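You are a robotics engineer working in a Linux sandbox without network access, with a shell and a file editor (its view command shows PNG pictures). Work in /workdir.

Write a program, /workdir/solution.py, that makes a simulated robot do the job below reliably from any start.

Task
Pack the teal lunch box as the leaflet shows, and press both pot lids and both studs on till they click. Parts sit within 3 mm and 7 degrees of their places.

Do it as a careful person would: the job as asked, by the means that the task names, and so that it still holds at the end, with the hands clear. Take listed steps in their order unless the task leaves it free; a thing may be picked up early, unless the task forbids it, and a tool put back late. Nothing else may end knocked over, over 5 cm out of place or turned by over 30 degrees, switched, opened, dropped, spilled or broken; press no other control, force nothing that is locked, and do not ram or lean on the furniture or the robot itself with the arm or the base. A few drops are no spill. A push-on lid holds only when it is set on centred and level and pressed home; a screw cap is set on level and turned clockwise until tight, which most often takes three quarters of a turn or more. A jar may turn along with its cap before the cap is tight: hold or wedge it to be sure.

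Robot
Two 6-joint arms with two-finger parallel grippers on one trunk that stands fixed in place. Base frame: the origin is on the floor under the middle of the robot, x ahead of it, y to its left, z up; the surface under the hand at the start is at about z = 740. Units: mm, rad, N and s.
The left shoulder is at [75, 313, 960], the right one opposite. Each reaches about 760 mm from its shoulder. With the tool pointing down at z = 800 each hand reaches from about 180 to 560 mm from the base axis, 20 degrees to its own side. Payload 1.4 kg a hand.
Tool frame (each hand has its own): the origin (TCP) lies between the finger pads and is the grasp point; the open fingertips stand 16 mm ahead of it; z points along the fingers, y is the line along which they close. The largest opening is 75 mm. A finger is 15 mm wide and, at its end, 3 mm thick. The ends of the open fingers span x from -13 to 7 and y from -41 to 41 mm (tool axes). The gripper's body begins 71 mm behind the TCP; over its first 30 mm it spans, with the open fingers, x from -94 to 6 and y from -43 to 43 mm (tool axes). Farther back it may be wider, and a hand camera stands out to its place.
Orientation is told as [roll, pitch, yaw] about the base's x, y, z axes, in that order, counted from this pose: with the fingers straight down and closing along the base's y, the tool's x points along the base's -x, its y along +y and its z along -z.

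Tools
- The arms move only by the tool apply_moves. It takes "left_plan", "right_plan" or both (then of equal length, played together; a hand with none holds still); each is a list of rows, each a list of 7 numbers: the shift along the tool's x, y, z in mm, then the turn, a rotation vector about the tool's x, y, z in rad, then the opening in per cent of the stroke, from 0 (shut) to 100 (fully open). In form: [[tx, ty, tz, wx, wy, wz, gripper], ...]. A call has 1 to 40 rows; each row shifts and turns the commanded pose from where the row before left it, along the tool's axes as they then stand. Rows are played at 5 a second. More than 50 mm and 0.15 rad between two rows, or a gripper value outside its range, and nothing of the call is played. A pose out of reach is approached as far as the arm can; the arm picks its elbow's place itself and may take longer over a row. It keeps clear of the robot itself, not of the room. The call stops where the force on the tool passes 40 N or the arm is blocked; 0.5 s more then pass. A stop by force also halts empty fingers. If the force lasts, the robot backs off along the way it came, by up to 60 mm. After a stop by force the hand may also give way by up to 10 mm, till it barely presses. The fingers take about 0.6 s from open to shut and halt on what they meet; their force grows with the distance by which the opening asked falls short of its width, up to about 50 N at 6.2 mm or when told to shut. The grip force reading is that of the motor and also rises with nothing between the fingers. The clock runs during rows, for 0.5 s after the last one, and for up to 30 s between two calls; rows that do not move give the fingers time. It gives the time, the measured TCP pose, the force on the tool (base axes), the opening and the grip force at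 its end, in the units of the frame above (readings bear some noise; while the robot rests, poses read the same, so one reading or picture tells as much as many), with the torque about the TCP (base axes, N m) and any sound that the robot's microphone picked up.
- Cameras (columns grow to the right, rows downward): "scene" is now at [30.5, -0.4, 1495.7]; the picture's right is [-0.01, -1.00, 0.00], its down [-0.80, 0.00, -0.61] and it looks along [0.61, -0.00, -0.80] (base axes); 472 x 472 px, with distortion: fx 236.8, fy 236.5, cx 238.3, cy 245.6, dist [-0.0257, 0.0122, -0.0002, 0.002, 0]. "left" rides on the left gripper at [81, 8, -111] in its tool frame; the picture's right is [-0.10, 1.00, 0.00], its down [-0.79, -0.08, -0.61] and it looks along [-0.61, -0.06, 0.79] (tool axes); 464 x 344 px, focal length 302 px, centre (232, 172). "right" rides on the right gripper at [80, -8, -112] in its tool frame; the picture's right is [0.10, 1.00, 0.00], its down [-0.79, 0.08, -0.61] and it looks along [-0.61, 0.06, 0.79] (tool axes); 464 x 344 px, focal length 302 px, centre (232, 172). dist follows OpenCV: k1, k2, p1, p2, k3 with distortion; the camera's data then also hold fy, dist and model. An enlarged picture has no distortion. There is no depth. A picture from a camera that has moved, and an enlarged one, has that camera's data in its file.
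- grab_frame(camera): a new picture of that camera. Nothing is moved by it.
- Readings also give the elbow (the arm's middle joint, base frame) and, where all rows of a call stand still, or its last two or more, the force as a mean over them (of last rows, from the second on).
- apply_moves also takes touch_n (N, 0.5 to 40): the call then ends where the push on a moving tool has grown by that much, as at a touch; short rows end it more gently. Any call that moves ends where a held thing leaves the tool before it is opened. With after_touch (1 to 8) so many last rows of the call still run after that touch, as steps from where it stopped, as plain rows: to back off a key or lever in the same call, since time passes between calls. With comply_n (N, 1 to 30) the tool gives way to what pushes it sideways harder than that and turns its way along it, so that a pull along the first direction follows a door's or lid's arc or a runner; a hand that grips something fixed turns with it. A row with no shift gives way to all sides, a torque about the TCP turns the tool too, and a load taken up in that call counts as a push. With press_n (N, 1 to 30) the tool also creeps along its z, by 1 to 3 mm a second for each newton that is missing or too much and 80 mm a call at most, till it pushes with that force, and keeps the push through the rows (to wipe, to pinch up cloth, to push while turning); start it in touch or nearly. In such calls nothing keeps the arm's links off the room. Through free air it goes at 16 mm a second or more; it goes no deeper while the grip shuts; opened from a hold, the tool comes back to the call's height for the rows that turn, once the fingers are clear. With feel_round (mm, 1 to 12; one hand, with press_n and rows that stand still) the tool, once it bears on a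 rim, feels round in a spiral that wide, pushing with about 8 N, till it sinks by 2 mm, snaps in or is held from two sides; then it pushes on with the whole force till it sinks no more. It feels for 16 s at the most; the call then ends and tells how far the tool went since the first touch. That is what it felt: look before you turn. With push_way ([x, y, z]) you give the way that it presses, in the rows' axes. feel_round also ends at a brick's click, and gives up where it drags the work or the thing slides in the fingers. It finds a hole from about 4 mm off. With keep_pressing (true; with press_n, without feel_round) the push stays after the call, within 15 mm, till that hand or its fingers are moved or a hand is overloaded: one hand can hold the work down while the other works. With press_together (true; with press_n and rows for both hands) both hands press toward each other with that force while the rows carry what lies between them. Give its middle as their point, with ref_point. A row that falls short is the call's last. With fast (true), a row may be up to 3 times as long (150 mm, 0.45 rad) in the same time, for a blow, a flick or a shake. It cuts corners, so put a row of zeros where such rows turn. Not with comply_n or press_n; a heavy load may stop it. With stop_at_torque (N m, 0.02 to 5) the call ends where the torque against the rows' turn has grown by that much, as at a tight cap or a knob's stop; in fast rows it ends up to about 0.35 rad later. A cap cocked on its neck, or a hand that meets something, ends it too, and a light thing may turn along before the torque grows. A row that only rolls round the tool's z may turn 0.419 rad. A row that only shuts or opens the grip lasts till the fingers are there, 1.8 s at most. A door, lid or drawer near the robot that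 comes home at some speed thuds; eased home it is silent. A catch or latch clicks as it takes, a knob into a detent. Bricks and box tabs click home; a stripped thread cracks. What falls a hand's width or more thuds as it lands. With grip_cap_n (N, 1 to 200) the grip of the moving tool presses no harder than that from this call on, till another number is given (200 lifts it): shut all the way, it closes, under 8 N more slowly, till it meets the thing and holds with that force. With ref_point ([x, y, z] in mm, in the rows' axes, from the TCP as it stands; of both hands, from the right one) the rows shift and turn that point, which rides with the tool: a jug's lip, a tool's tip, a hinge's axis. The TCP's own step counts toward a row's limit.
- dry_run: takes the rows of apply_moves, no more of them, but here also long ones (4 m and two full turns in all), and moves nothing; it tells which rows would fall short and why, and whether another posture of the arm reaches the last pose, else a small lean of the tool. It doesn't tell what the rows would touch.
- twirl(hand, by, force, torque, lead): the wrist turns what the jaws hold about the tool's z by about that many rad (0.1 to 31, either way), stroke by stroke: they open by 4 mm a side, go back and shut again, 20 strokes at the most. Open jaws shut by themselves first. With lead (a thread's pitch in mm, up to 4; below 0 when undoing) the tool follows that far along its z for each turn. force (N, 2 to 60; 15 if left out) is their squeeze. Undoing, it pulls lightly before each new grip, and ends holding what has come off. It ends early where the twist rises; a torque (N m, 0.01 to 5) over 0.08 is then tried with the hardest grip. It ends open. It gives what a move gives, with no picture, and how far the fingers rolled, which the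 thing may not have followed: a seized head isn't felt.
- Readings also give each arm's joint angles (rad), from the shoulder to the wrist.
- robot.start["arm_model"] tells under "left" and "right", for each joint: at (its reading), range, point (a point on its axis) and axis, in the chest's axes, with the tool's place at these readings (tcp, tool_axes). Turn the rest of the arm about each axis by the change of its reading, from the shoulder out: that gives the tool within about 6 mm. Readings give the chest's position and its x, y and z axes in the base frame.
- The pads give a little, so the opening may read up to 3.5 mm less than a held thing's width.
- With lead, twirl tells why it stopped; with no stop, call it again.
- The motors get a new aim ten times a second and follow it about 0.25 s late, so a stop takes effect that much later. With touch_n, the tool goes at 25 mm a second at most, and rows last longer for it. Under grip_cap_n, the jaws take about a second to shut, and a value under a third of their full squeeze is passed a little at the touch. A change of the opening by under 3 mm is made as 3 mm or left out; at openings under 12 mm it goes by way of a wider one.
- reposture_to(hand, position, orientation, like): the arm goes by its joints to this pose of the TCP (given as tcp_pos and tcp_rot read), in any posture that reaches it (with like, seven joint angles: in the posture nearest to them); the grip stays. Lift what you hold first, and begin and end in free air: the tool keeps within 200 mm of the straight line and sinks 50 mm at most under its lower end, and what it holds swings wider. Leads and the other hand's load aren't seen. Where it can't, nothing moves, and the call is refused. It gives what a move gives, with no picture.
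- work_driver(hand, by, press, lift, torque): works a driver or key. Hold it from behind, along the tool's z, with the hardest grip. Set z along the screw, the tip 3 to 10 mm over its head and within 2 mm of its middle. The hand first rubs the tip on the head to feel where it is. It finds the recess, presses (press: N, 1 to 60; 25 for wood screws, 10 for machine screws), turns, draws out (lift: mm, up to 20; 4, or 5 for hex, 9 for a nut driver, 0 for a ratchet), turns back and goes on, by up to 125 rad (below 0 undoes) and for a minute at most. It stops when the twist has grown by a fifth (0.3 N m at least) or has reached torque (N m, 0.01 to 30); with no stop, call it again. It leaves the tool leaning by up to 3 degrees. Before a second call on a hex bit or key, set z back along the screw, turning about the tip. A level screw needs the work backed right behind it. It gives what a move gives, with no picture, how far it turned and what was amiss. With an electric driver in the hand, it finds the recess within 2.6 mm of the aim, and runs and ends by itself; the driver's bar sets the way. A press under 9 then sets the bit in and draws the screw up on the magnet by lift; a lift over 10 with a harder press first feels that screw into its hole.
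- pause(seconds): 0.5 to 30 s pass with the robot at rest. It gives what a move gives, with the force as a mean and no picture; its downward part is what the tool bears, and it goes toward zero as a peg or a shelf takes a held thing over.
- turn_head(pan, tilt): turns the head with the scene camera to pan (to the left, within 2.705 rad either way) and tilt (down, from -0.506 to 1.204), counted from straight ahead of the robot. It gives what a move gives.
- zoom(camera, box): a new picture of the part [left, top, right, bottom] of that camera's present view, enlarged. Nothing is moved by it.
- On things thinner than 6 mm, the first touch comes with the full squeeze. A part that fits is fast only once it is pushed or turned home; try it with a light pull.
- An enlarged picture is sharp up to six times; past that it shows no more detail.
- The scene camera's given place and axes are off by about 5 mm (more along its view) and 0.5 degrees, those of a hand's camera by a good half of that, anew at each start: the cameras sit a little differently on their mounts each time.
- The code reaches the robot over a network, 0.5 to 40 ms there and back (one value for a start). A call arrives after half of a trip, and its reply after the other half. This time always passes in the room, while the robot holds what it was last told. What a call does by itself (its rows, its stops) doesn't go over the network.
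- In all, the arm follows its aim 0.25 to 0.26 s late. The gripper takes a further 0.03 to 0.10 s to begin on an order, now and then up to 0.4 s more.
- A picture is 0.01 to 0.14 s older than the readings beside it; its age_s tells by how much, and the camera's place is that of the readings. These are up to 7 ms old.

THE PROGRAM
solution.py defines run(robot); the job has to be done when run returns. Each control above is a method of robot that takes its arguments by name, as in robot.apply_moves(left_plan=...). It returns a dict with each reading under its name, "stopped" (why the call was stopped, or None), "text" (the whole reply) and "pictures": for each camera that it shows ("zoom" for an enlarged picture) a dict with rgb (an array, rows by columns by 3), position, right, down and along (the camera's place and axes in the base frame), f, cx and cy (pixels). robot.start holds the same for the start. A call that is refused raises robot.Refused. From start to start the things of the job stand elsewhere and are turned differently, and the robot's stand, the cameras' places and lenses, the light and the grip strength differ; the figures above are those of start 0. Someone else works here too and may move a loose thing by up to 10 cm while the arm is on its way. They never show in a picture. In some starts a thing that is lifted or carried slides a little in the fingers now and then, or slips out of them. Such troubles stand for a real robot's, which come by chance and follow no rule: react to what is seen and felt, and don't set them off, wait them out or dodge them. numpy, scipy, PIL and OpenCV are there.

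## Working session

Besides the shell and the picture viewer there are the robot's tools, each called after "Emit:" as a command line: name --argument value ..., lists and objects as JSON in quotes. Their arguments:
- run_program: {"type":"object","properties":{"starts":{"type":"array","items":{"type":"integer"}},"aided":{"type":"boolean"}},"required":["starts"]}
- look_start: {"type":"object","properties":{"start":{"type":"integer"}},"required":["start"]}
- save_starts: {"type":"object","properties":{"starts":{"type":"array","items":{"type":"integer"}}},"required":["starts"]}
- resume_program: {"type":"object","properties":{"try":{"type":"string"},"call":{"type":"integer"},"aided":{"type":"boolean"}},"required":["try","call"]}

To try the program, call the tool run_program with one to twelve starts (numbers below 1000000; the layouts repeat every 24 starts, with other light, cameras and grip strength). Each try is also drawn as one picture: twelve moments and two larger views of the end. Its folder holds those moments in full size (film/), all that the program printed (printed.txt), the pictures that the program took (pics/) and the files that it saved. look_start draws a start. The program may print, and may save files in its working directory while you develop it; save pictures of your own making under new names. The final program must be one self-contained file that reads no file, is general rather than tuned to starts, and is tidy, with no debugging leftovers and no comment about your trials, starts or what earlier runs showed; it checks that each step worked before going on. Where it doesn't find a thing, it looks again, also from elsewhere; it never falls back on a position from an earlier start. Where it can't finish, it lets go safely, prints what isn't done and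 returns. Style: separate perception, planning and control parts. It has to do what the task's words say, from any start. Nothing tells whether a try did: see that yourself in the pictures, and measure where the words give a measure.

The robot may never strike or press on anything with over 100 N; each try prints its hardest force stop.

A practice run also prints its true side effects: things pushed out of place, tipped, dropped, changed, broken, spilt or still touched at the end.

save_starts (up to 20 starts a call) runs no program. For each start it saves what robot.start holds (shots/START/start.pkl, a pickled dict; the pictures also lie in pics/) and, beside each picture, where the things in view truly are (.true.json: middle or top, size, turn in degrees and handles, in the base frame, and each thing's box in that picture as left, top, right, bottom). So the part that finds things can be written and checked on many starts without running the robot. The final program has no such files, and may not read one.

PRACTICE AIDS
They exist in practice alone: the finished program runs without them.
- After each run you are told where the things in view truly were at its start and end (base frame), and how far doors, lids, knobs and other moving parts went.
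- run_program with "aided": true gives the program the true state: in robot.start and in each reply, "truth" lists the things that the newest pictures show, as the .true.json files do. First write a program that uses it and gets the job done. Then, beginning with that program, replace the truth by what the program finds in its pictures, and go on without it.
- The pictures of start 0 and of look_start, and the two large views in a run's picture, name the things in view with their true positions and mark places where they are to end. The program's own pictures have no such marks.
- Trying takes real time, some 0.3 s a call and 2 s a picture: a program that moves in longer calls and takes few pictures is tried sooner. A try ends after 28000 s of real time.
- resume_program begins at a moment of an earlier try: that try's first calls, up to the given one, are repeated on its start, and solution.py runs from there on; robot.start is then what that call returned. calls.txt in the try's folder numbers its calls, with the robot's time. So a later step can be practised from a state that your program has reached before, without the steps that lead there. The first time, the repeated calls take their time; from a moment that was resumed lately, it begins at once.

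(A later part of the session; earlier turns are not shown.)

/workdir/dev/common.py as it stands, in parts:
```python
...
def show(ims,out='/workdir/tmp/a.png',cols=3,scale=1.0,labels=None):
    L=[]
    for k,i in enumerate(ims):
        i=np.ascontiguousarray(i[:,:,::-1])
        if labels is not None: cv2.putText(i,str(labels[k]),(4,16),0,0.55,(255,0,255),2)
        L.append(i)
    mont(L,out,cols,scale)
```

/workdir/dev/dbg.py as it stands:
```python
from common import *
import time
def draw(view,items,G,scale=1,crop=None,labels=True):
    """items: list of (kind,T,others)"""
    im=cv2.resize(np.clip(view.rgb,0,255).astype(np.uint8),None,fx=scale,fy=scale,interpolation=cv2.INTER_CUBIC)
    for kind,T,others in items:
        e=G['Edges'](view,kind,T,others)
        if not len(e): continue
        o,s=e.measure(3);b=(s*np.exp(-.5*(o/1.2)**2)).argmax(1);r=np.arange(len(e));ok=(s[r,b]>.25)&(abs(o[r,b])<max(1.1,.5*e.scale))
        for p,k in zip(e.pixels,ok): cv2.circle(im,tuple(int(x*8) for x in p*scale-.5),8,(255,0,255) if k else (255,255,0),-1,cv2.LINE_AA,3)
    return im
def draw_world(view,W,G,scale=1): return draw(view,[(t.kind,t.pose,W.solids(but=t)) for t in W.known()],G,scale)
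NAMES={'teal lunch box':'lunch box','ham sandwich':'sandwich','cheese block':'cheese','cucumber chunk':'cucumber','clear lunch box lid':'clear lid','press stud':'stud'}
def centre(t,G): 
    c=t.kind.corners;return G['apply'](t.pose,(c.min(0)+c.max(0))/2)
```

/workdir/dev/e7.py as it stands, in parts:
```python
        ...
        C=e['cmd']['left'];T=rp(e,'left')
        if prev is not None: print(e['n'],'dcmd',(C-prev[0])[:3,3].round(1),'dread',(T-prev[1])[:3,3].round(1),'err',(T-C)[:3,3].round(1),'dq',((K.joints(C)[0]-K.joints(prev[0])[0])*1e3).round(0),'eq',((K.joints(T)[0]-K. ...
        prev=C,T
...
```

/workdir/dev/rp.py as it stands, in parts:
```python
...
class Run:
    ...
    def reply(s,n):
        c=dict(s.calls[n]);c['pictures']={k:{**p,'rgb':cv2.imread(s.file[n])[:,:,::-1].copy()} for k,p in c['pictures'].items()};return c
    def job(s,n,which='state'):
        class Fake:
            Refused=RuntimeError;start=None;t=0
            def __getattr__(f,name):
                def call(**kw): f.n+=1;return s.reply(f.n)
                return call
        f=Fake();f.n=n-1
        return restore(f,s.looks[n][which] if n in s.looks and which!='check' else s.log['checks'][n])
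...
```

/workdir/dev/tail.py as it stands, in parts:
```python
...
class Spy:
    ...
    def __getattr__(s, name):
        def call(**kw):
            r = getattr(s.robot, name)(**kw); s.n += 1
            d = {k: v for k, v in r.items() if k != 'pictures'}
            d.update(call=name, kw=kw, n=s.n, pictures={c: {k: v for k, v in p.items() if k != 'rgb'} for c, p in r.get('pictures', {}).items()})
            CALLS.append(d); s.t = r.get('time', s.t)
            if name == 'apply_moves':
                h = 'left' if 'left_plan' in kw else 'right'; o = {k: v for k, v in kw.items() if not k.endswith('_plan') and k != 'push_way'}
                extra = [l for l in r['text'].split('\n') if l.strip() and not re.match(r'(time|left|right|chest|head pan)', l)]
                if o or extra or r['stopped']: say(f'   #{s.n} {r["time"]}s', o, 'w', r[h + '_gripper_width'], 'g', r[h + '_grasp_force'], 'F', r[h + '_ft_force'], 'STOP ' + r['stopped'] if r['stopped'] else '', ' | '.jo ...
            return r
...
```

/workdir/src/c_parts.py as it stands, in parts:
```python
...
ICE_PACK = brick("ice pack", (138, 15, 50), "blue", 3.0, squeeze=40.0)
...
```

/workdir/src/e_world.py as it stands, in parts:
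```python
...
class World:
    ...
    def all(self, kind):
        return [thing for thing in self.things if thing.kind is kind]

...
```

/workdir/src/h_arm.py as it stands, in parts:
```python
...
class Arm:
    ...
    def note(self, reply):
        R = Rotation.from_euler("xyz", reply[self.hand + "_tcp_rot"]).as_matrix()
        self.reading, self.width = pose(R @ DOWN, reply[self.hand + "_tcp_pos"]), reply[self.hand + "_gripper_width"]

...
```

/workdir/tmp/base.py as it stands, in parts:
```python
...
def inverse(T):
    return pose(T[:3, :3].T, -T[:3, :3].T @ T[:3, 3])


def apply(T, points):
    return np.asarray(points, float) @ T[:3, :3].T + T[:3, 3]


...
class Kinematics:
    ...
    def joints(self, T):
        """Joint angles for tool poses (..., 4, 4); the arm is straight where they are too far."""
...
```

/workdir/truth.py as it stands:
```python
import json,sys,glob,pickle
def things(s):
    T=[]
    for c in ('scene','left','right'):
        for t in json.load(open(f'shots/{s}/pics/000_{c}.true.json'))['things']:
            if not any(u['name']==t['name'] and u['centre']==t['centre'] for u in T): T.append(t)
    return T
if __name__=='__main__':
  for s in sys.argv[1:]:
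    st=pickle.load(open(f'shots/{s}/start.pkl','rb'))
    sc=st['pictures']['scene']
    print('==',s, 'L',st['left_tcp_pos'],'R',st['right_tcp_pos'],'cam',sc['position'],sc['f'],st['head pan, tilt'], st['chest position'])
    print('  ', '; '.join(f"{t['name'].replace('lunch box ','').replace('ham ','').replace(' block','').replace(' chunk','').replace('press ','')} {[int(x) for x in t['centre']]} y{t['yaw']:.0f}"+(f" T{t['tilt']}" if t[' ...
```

```bash
cd /workdir; cut -c1-260 runs/013_start0/trace.txt | grep -v "^  File\|^    " | tail -n +10; echo; grep -v "look#" runs/013_start1/trace.txt | cut -c1-420 | grep -v "^  File\|^    "
```

```text
== 0 divider @24 t=40.5
  take div0 left at [544. 314. 775.] w61 lean20 skew0 cost1.1 
  look#26 l cam0.8/0.2 lunbox:79d2 fooboa:79 div0:85 yelpot:82 div2:81d2 div1:73 icepac:84
   #30 48.6s {'grip_cap_n': 25.0} w 59.5 g 23.8 F [0.7, 0.4, 0.4]  
  look#33 l held[True [-0.1 -0.1  0.5 -0.7  1.6 -0.3]] cam0.1/0.1 lunbox:81 fooboa:82 yelpot:83 div1:77 icepac:85
  look#35 l held[True [ 0.3  0.2 -0.4  0.2 -0.2  0. ]] cam2.2/0.2 lunbox:87 fooboa:63 div2:80 div1:92
  look#38 l held[True [-0.1 -0.   0.2  0.2  0.   0.1]] cam0.2/0.0 lunbox:87 fooboa:57 div2:77 div1:92
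   insert [29>28.8 (0.4 -0.2) F2] [23>23.0 (1.3 -0.4) F2] [17>18.4 (0.9 -0.8) F2] [6>7.1 (1.5 -1.3) F1] [-2>-0.2 (0.7 -1.3) F7] -> True
  look#47 l cam0.3/0.1 lunbox:78 fooboa:55 div0:75 div2:81 div1:91d2
  sits True [-0.7  0.2  0.2 -0.2  0.2  0.5]
== 1 divider @47 t=62.7
  take div2 left at [580. 314. 775.] w61 lean21 skew0 cost1.2 
  look#49 l cam2.1/0.2 fooboa:79 div2:84 yelpot:92 div1:76 icepac:85
   #52 68.3s {'grip_cap_n': 25.0} w 59.8 g 21.6 F [1.6, 0.2, 1.2]  
  look#55 l held[True [-0.2 -0.5 -0.1  0.   1.5  0.5]] cam0.3/0.1 fooboa:81 yelpot:92 icepac:83
  look#57 l held[True [ 0.7  0.4 -1.2 -0.3 -0.5 -0.3]] cam1.2/0.2 lunbox:80 div0:89 lidboa:69
  look#60 l held[True [-0.   0.   0.   0.2 -0.   0.1]] cam0.6/0.1 lunbox:77 div0:88 lidboa:57
   insert [31>33.7 (0.2 -0.6) F1] [28>29.0 (-1.5 -0.1) F0] [23>26.0 (-0.8 -0.1) F2] [20>23.8 (0.1 -0.0) F1] RUB1.5 [20>21.0 (1.4 -0.3) F-1] [9>11.4 (0.3 0.1) F2] [-1>1.1 (0.7 -0.4) F0] -> True
  look#71 l cam0.5/0.1 lunbox:77 div2:80 div0:88 lidboa:57
  sits True [ 0.  -0.3  0.5 -0.1  0.1  0.1]
== 2 divider @71 t=85.7
  take div1 left at [615. 313. 774.] w61 lean33 skew0 cost1.5 
  look#73 l cam1.1/0.1 div1:91 icepac:80
   #77 91.9s {'grip_cap_n': 25.0} w 59.8 g 21.8 F [0.3, 0.3, 1.0]  
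  look#80 l held[True [-0.  -0.3  0.6 -1.5  0.8 -0.7]] cam0.2/0.1 icepac:80
  look#82 l held[True [ 0.9  0.6 -1.6 -0.2 -1.6 -0.2]] cam0.7/0.1 lunbox:78 div0:92 div2:64d2 fooboa:46n16 lidboa:62
  look#85 l held[True [-0.4  0.1 -0.1  0.6  1.7 -0.1]] cam0.3/0.1 lunbox:79 div0:90 fooboa:45n15 lidboa:58
   settle x4 miss 1.5/1.5
   insert [28>30.0 (0.3 -0.7) F2] [24>25.6 (0.5 -1.3) F2] [20>21.7 (0.7 -0.9) F0] [10>11.7 (1.1 -0.3) F3] [-0>2.4 (0.9 -1.6) F3] -> True
  look#98 l cam0.6/0.1 lunbox:73 div1:76d2 div0:79 div2:86d3 lidboa:56
  sits True [-0.2 -0.1  0.2  2.   0.1  0.3]
== 3 ice pack @98 t=109.0
  take icepac left at [618. 488. 775.] w15 lean37 skew18 cost5.9 
  look#100 l cam1.0/0.2 icepac:91 redpot:81 che:62 san1:71d2
   #105 119.1s {'grip_cap_n': 10.0} w 19.5 g 12.0 F [-0.4, -0.1, 2.7]  
   #107 122.0s {} w 0.0 g 3.4 F [3.1, 0.3, -0.9] STOP stopped in row 3 (left hand): the held thing left the tool; the commanded pose is now the measured one stopped in row 3 (left hand): the held thing left the tool; the commanded pose is now the measured one
  TROUBLE <run_path>.Trouble: the left arm was stopped: stopped in row 3 (left hand): the held thing left the tool; the commanded pose is now the measured one
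== 3 ice pack @110 t=124.7
  survey#112 cam0.2/0.0 lunbox:80d3 fooboa:74d2 lidboa:97d5 clelid:86 redpot:67 yelpot:80 redpotlid:94 yelpotlid:96 fla:90 cuc:91 san0:81 san1:69 che:81 stu0:88 stu1:87
   search [('icepac', array([601., 487., 760.]))]
   lost: [] 0.7s
  take icepac left at [601. 487. 760.] w50 lean13 skew12 cost21.1 via [290. -99. 748.]
  look#122 l cam2.2/0.2 icepac:90d8 redpot:93d2 san1:75 che:50
== 3 ice pack @122 t=132.3
END 23, in run
<run_path>.Hopeless: there is no way to take the ice pack

time 132.3 cpu 15

  survey#4
   search [('lunbox', array([516.,   5., 728.])), ('fooboa', array([539., 312., 728.])), ('lidboa', array([ 528., -311.,  731.]))] cam8.9/0.2 lunbox:84d3 fooboa:74d3 lidboa:97d3
   lost: [] 8.5s
== 0 divider @25 t=40.9
  take div1 left at [554. 200. 775.] w3 lean7 skew0 cost0.7 
   #30 48.0s {'grip_cap_n': 25.0} w 2.1 g 50.0 F [-5.2, 0.3, 0.5]  
   insert [30>30.8 (-0.0 -0.4) F2] [25>27.0 (0.9 0.1) F4] [21>25.9 (0.4 -0.3) F10] RUB1.5 [22>26.0 (0.4 -0.9) F6] [20>25.7 (0.5 -0.6) F7] RUB2.5 [22>26.2 (0.6 -1.1) F5] [20>25.7 (0.4 -1.3) F10] RUB3.5 [22>26.2 (0.9 -1.1) F5] [20>25.8 (0.9 -1.0) F8] -> False
   insert [28>29.6 (0.3 0.4) F1] [24>26.7 (0.7 0.2) F1] RUB1.5 [23>26.4 (0.9 0.7) F4] [20>25.8 (0.9 0.9) F6] RUB2.5 [22>25.9 (0.7 -0.5) F4] [20>25.8 (0.9 0.0) F7] RUB3.5 [22>25.9 (1.0 -0.3) F5] [20>25.7 (1.2 -0.0) F7] -> False
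   insert [28>31.3 (-0.4 0.2) F1] [25>29.0 (0.2 0.3) F0] RUB1.5 [25>27.8 (1.2 0.4) F0] [22>26.5 (0.4 0.9) F3] RUB2.5 [23>26.3 (0.1 -0.4) F2] [20>26.1 (0.4 0.4) F7] RUB3.5 [22>26.1 (0.5 0.1) F3] [20>25.9 (0.6 0.2) F5] -> False
   insert [28>30.4 (-0.9 0.2) F1] [24>27.5 (-0.7 0.4) F-1] RUB1.5 [24>26.7 (0.6 -0.3) F-0] [21>26.1 (0.8 -0.2) F6] RUB2.5 [22>26.4 (1.0 -0.2) F1] [20>26.0 (0.8 -0.3) F4] RUB3.5 [22>26.6 (1.2 0.3) F2] [21>26.1 (1.3 0.6) F4] -> False
  sits False [-0.1  0.3 25.9  1.3 -0.4  0.6]
== 0 divider @85 t=112.5
  take div1 left at [518.  80. 795.] w3 lean23 skew0 cost0.2 
== 0 divider @87 t=119.1
  take div1 left at [519.  89. 774.] w3 lean33 skew0 cost0.4 
   #92 126.0s {'grip_cap_n': 25.0} w 2.3 g 26.4 F [0.0, -0.1, 0.9]  
   insert [29>28.6 (-1.0 0.7) F-0] [23>23.8 (-1.1 0.5) F1] [18>17.7 (-0.9 0.8) F1] [6>12.6 (-1.2 0.6) F13] RUB1.5 [9>12.9 (-0.8 0.9) F7] [1>10.5 (-1.1 1.6) F13] RUB2.5 [6>11.2 (-0.8 2.2) F7] [-1>8.6 (-1.0 3.0) F13] RUB3.5 [4>8.8 (-0.5 4.0) F7] [-2>6.1 (-0.9 4.6) F13] -> False
   insert [30>30.5 (-1.3 0.4) F2] [24>25.9 (-0.8 -0.3) F1] [20>21.2 (-0.5 0.1) F0] [9>12.6 (-0.5 -0.4) F4] RUB1.5 [9>11.8 (-0.8 -0.1) F3] [-0>9.4 (-1.4 0.4) F15] RUB2.5 [5>9.7 (-1.1 1.3) F6] [-2>7.7 (-1.1 1.8) F13] RUB3.5 [4>8.6 (-0.6 2.4) F6] [-2>6.5 (-1.1 3.3) F11] -> False
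   insert [28>30.2 (-0.9 -0.1) F0] [24>26.2 (-1.4 -0.1) F0] [20>22.7 (-1.0 -0.2) F1] [17>19.6 (-1.0 -0.2) F0] [8>11.2 (-0.7 -0.8) F4] RUB1.5 [7>10.3 (-0.8 0.5) F3] [-2>8.2 (-1.4 1.0) F13] RUB2.5 [4>8.7 (-0.9 1.5) F4] [-2>7.2 (-1.0 1.8) F11] RUB3.5 [3>8.1 (-0.6 2.7) F6] [-2>6.6 (-0.9 2.9) F10] -> False
   insert [30>33.7 (0.2 -0.7) F1] RUB1.5 [30>31.7 (-0.0 -1.0) F2] [26>29.1 (-0.7 -1.1) F1] RUB2.5 [25>27.7 (0.5 -1.4) F-1] [22>24.7 (-1.7 -1.2) F1] RUB3.5 [21>22.9 (0.7 -2.5) F0] [17>20.0 (0.1 -1.7) F0] -> False
  sits False [-0.2 -1.8 19.2  2.5 -1.6 -1.8]
== 0 divider @153 t=202.2
  take div1 left at [516.  78. 789.] w3 lean24 skew0 cost0.3 
== 0 divider @155 t=204.0
  take div1 left at [518.  84. 774.] w3 lean8 skew0 cost0.4 
   #161 211.6s {'grip_cap_n': 25.0} w 2.3 g 26.1 F [4.6, -2.7, 0.9]  
   settle x4 miss 1.5/1.5
   insert [30>31.8 (-0.0 0.1) F1] [26>27.9 (-0.4 -0.4) F2] [22>24.0 (-0.9 -0.2) F1] [18>20.0 (-0.5 -0.4) F3] [8>11.7 (-1.5 -1.7) F3] RUB1.5 [8>10.4 (-1.6 -1.5) F3] [-2>1.8 (-1.1 -1.8) F2] -> True
   search [('div1', array([551.,  81., 745.]))]
  sits False [ -2.   32.5 -24.1 -70.   67.8 -68. ]
== 0 divider @184 t=236.9
  take div2 left at [588. 201. 775.] w61 lean27 skew0 cost1.3 
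   #189 244.7s {'grip_cap_n': 25.0} w 59.6 g 21.4 F [-1.2, 0.6, 0.3]  
   insert [30>28.7 (-0.7 0.4) F0] [23>23.0 (1.2 -0.6) F2] [17>17.5 (1.6 -0.1) F2] [6>6.2 (1.5 -0.4) F1] [-2>-0.3 (2.0 -0.1) F5] -> True
  sits True [ 0.   0.9  0.3 -0.6  0.6  0.7]
== 1 divider @206 t=259.3
  take div0 left at [625. 201. 775.] w61 lean34 skew0 cost1.5 
   #212 265.6s {'grip_cap_n': 25.0} w 59.8 g 22.9 F [1.1, 0.4, 0.4]  
   settle x3 miss 0.4/2.0
   insert [29>30.1 (0.3 -0.0) F1] [24>25.7 (0.3 0.7) F1] [20>22.3 (2.1 -0.8) F2] [16>18.9 (2.4 -0.9) F1] [7>8.9 (2.7 -0.9) F1] [-2>1.7 (2.7 -0.5) F2] -> True
  sits True [ 0.6  0.7 -0.2  1.3 -0.  -0. ]
== 2 divider @233 t=282.6
END 923, in run
<run_path>.Hopeless: there is no way to take the divider

time 282.6 cpu 18
```

```bash
cd /workdir && export OMP_NUM_THREADS=1 OPENBLAS_NUM_THREADS=1; grep "look#" runs/013_start1/trace.txt | cut -c1-170 | sed -n 1,26p; cd dev; python3 rp.py 013_start1 38 50 61 85 s=2 c=2
```

```text
  look#14 r cam7.0/2.4 lunbox:85 lidboa:89
  look#16 r cam3.3/0.5 lunbox:84 fooboa:54d3 fla:92 lidboa:57
  look#18 r cam1.9/0.9 lunbox:80
  look#21 l cam8.6/3.1 lunbox:85 fooboa:70
  look#23 l cam1.0/0.5 lunbox:86
  look#25 l cam2.4/0.4 lunbox:86 lidboa:79 redpotlid:83 fooboa:51d2
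  look#27 l cam1.5/0.4 fooboa:76d4 div1:91 div2:79 div0:89 fla:64 yelpot:21n86
  look#33 l held[True [-1.4 -0.2 -0.7 -0.1  2.1  1. ]] cam1.2/0.3 fooboa:77 div2:80d2 div0:76d2 fla:77
  look#35 l held[True [-0.3  0.1 -0.1 -0.1 -0.1 -0.6]] cam0.2/0.4 lunbox:81d2 fooboa:53d2 fla:82 cuc:48n72
  look#38 l held[True [ 0.2  0.   0.1  0.   0.3 -0.1]] cam0.1/0.0 lunbox:82 fooboa:50n48 fla:77 cuc:70
  look#51 l held[True [-0.1 -0.  -0.  -0.2 -0.3 -0. ]] cam0.3/0.1 lunbox:81 fooboa:52 fla:80 cuc:67
  look#62 l held[True [ 0.1 -0.   0.   0.  -0.2  0. ]] cam0.2/0.0 lunbox:80 fooboa:51 fla:80 cuc:68
  look#73 l held[True [-0. -0. -0. -0. -0.  0.]] cam0.1/0.0 lunbox:79 fooboa:51 fla:80 cuc:62
  look#85 l cam0.5/0.1 lunbox:76 div1:84 fooboa:53d2 fla:88 cuc:71
  look#87 l cam0.5/0.4 lunbox:85 div1:48n50 yelpotlid:86
  look#89 l cam0.4/0.1 lunbox:85 div1:75
  look#95 l held[True [-1.9 -0.6 -0.7 -0.9 -3.3  4.1]] cam0.3/0.1 lunbox:83
  look#97 l held[True [-0.  -0.1  0.  -0.3 -0.5  0.9]] cam0.5/0.2 lunbox:83
  look#100 l held[True [-0.   0.   0.   0.  -0.  -0.1]] cam0.3/0.1 lunbox:82
  look#113 l held[False [0. 0. 0. 0. 0. 0.]] cam0.7/0.0 lunbox:90d2
  look#127 l held[False [0. 0. 0. 0. 0. 0.]] cam0.2/0.0 lunbox:89
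  look#141 l held[False [0. 0. 0. 0. 0. 0.]] cam0.3/0.0 lunbox:88
  look#153 l cam0.3/0.1 lunbox:89 div1:51d3 yelpotlid:86
  look#155 l cam0.5/0.0 lunbox:87 div1:44n47 yelpotlid:87
  look#157 l cam0.5/0.1 lunbox:94 div1:74d2
  look#164 l held[True [ 0.1 -0.5 -0.2 -1.1 -0.5  0.5]] cam0.5/0.1 lunbox:89Traceback (most recent call last):
  File "/workdir/dev/rp.py", line 38, in <module>
    show([R.reply(n)['pictures'].popitem()[1]['rgb'] if 'raw' in sys.argv else R.overlay(n,int(o.get('s',1))) for n in ns],cols=int(o.get('c',3)),labels=ns)
                                                                               ~~~~~~~~~^^^^^^^^^^^^^^^^^^^^^
  File "/workdir/dev/rp.py", line 26, in overlay
    j,v=s.redo(n);h=s.looks[n]['hand'];W=j.world;items=[(t.kind,t.pose,W.solids(but=t)) for t in W.known()]
        ~~~~~~^^^
  File "/workdir/dev/rp.py", line 21, in redo
    j=s.job(n);h=s.looks[n]['hand']
  File "/workdir/dev/rp.py", line 19, in job
    return restore(f,s.looks[n][which] if n in s.looks and which!='check' else s.log['checks'][n])
                                                                               ~~~~~~~~~~~~~~~^^^
KeyError: 50
```

```bash
cd /workdir/dev; export OMP_NUM_THREADS=1 OPENBLAS_NUM_THREADS=1; python3 rp.py 013_start1 38 85 100 113 s=2 c=2
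```

```text
(no output)
```

View /workdir/tmp/a.png

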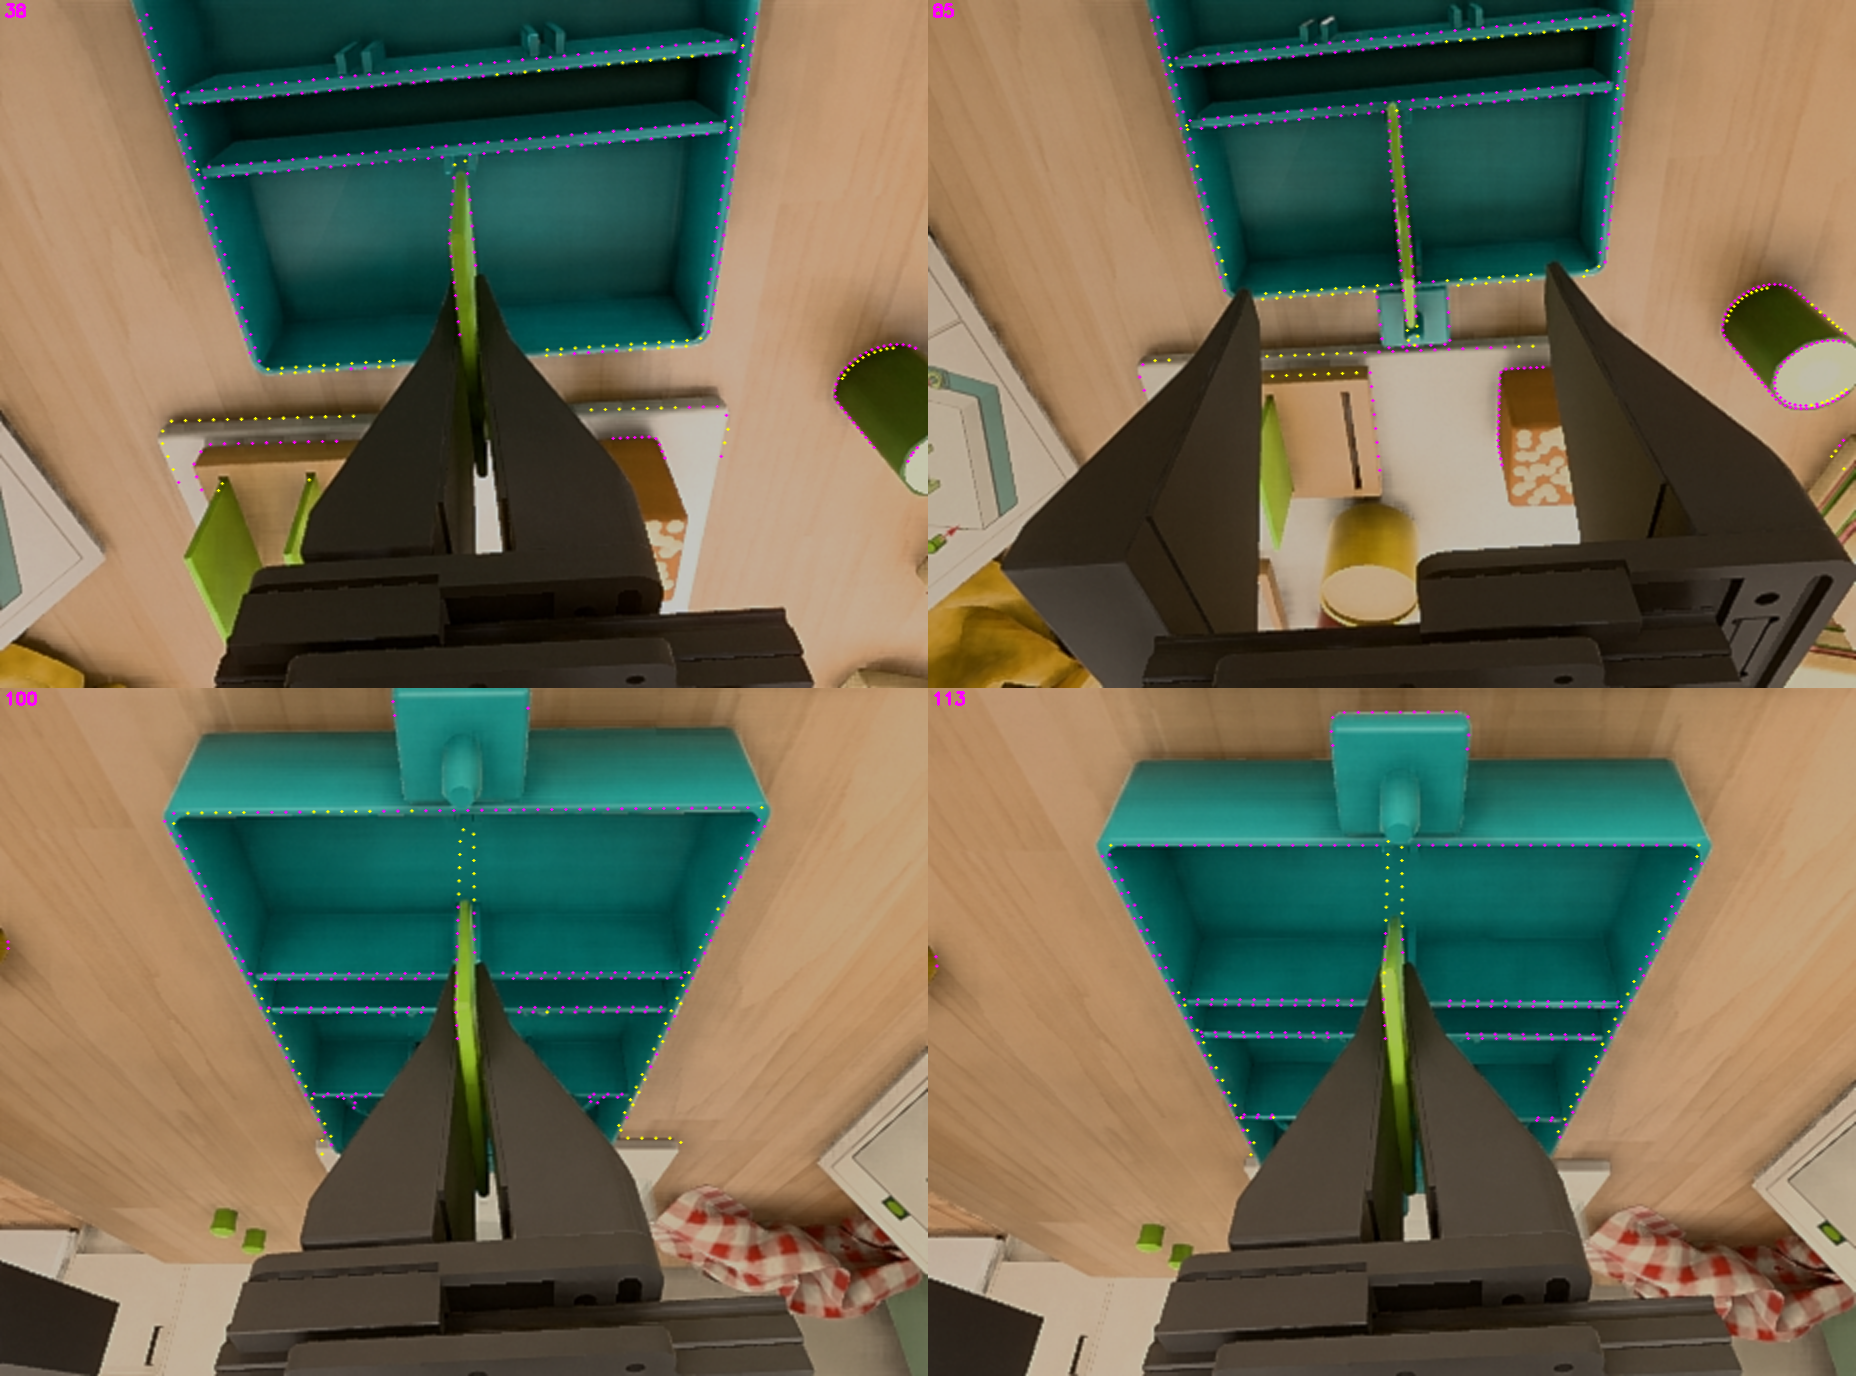

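```bash
cd /workdir/dev; export OMP_NUM_THREADS=1 OPENBLAS_NUM_THREADS=1; python3 - <<'E'
from rp import *
R=Run('013_start0')
ims=[R.reply(n)['pictures']['left']['rgb'] for n in (80,100,122)]
show([cv2.resize(i,None,fx=1.4,fy=1.4,interpolation=cv2.INTER_CUBIC) for i in ims],cols=3,labels=[80,100,122])
j=R.job(100,'after');t=j.world.all(ICE_PACK)[0];a=j.arms['left'];a.note(R.calls[105]);T=inverse(t.pose)@a.pose;print(T.round(2),apply(T,(0,0,9)),apply(T,(0,0,16)),a.mount.kinematics.joints(a.reading).round(2))
for n in (103,104,105,106,107): c=R.calls[n];print(n,c['left_tcp_pos'],c['left_gripper_width'],c['left_ft_force'],c['left_ft_torque'],len(c['kw']['left_plan']))
E
cd ..; for s in 0 1 2 3 4 5 6 7 8 9 10 11; do python3 truth.py $s | grep -i "ice" | cut -c1-150; done
```

```text
[[ 0.8 -0.2 -0.6  4.9]
 [ 0.  -0.9  0.3 -3. ]
 [-0.6 -0.2 -0.8 27.7]
 [ 0.   0.   0.   1. ]] [-0.3 -0.2 20.9] [-4.4  2.  15.6] [ 0.2  1.1  1.   0.6 -0.5 -1.1]
103 [617.5, 480.9, 794.3] 36.9 [-3.6, -0.7, 0.7] [-0.05, 0.03, -0.03] 1
104 [619.1, 482.8, 794.5] 36.9 [-4.7, -0.7, 0.2] [0.01, 0.01, 0.07] 1
105 [618.8, 482.7, 794.6] 19.5 [-0.4, -0.1, 2.7] [-0.11, -0.02, 0.03] 1
106 [618.8, 482.7, 794.6] 19.5 [-0.6, -0.4, 1.8] [-0.09, -0.05, 0.08] 1
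107 [618.8, 481.6, 824.5] 0.0 [3.1, 0.3, -0.9] [-0.02, -0.01, 0.0] 3
   teal lunch box [513, 111, 765] y-93; ice pack [618, 487, 775] y-90; divider [546, 315, 775] y-90 T3; divider [581, 315, 775] y-90 T3; divider [616,
   teal lunch box [515, 12, 765] y-90; ice pack [573, 510, 765] y177; divider [552, 207, 775] y-91 T3; divider [587, 206, 775] y-91 T3; divider [622, 
   teal lunch box [465, 162, 765] y-90; ice pack [634, 553, 765] y97; divider [494, 365, 775] y-90 T3; divider [530, 365, 775] y-90; divider [564, 365
   teal lunch box [455, -44, 765] y-91; ice pack [568, 337, 775] y-90; divider [496, 165, 775] y-90 T3; divider [531, 165, 775] y-90 T3; divider [566,
   teal lunch box [491, 107, 765] y-93; ice pack [686, 348, 765] y76; divider [546, 315, 775] y-90 T3; divider [581, 315, 775] y-90 T3; divider [616, 
   teal lunch box [504, 16, 765] y-93; ice pack [686, 464, 749] y120 T86; divider [546, 215, 775] y-90 T3; divider [581, 215, 775] y-90 T3; divider [6
   teal lunch box [470, 63, 765] y-86; ice pack [635, 453, 765] y-84; divider [496, 265, 775] y-90 T3; divider [531, 265, 775] y-90 T3; divider [566, 
   teal lunch box [515, 112, 765] y-90; ice pack [684, 435, 765] y74; divider [546, 315, 775] y-90 T3; divider [581, 315, 775] y-90 T3; divider [616, 
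   teal lunch box [462, 63, 765] y-88; ice pack [505, 509, 775] y-98; divider [496, 265, 775] y-90 T3; divider [531, 265, 775] y-90 T3; divider [566, 
   teal lunch box [515, -38, 765] y-90; ice pack [430, 468, 747] y165 T90; divider [564, 162, 775] y-87 T3; divider [599, 164, 775] y-87 T3; divider [
   teal lunch box [515, 12, 765] y-90; ice pack [470, 464, 775] y96; divider [556, 215, 775] y-91 T3; divider [591, 214, 775] y-91 T3; divider [626, 2
   teal lunch box [489, 10, 765] y-88; ice pack [618, 387, 775] y-90; divider [546, 215, 775] y-90 T3; divider [581, 215, 775] y-90 T3; divider [616, 
```

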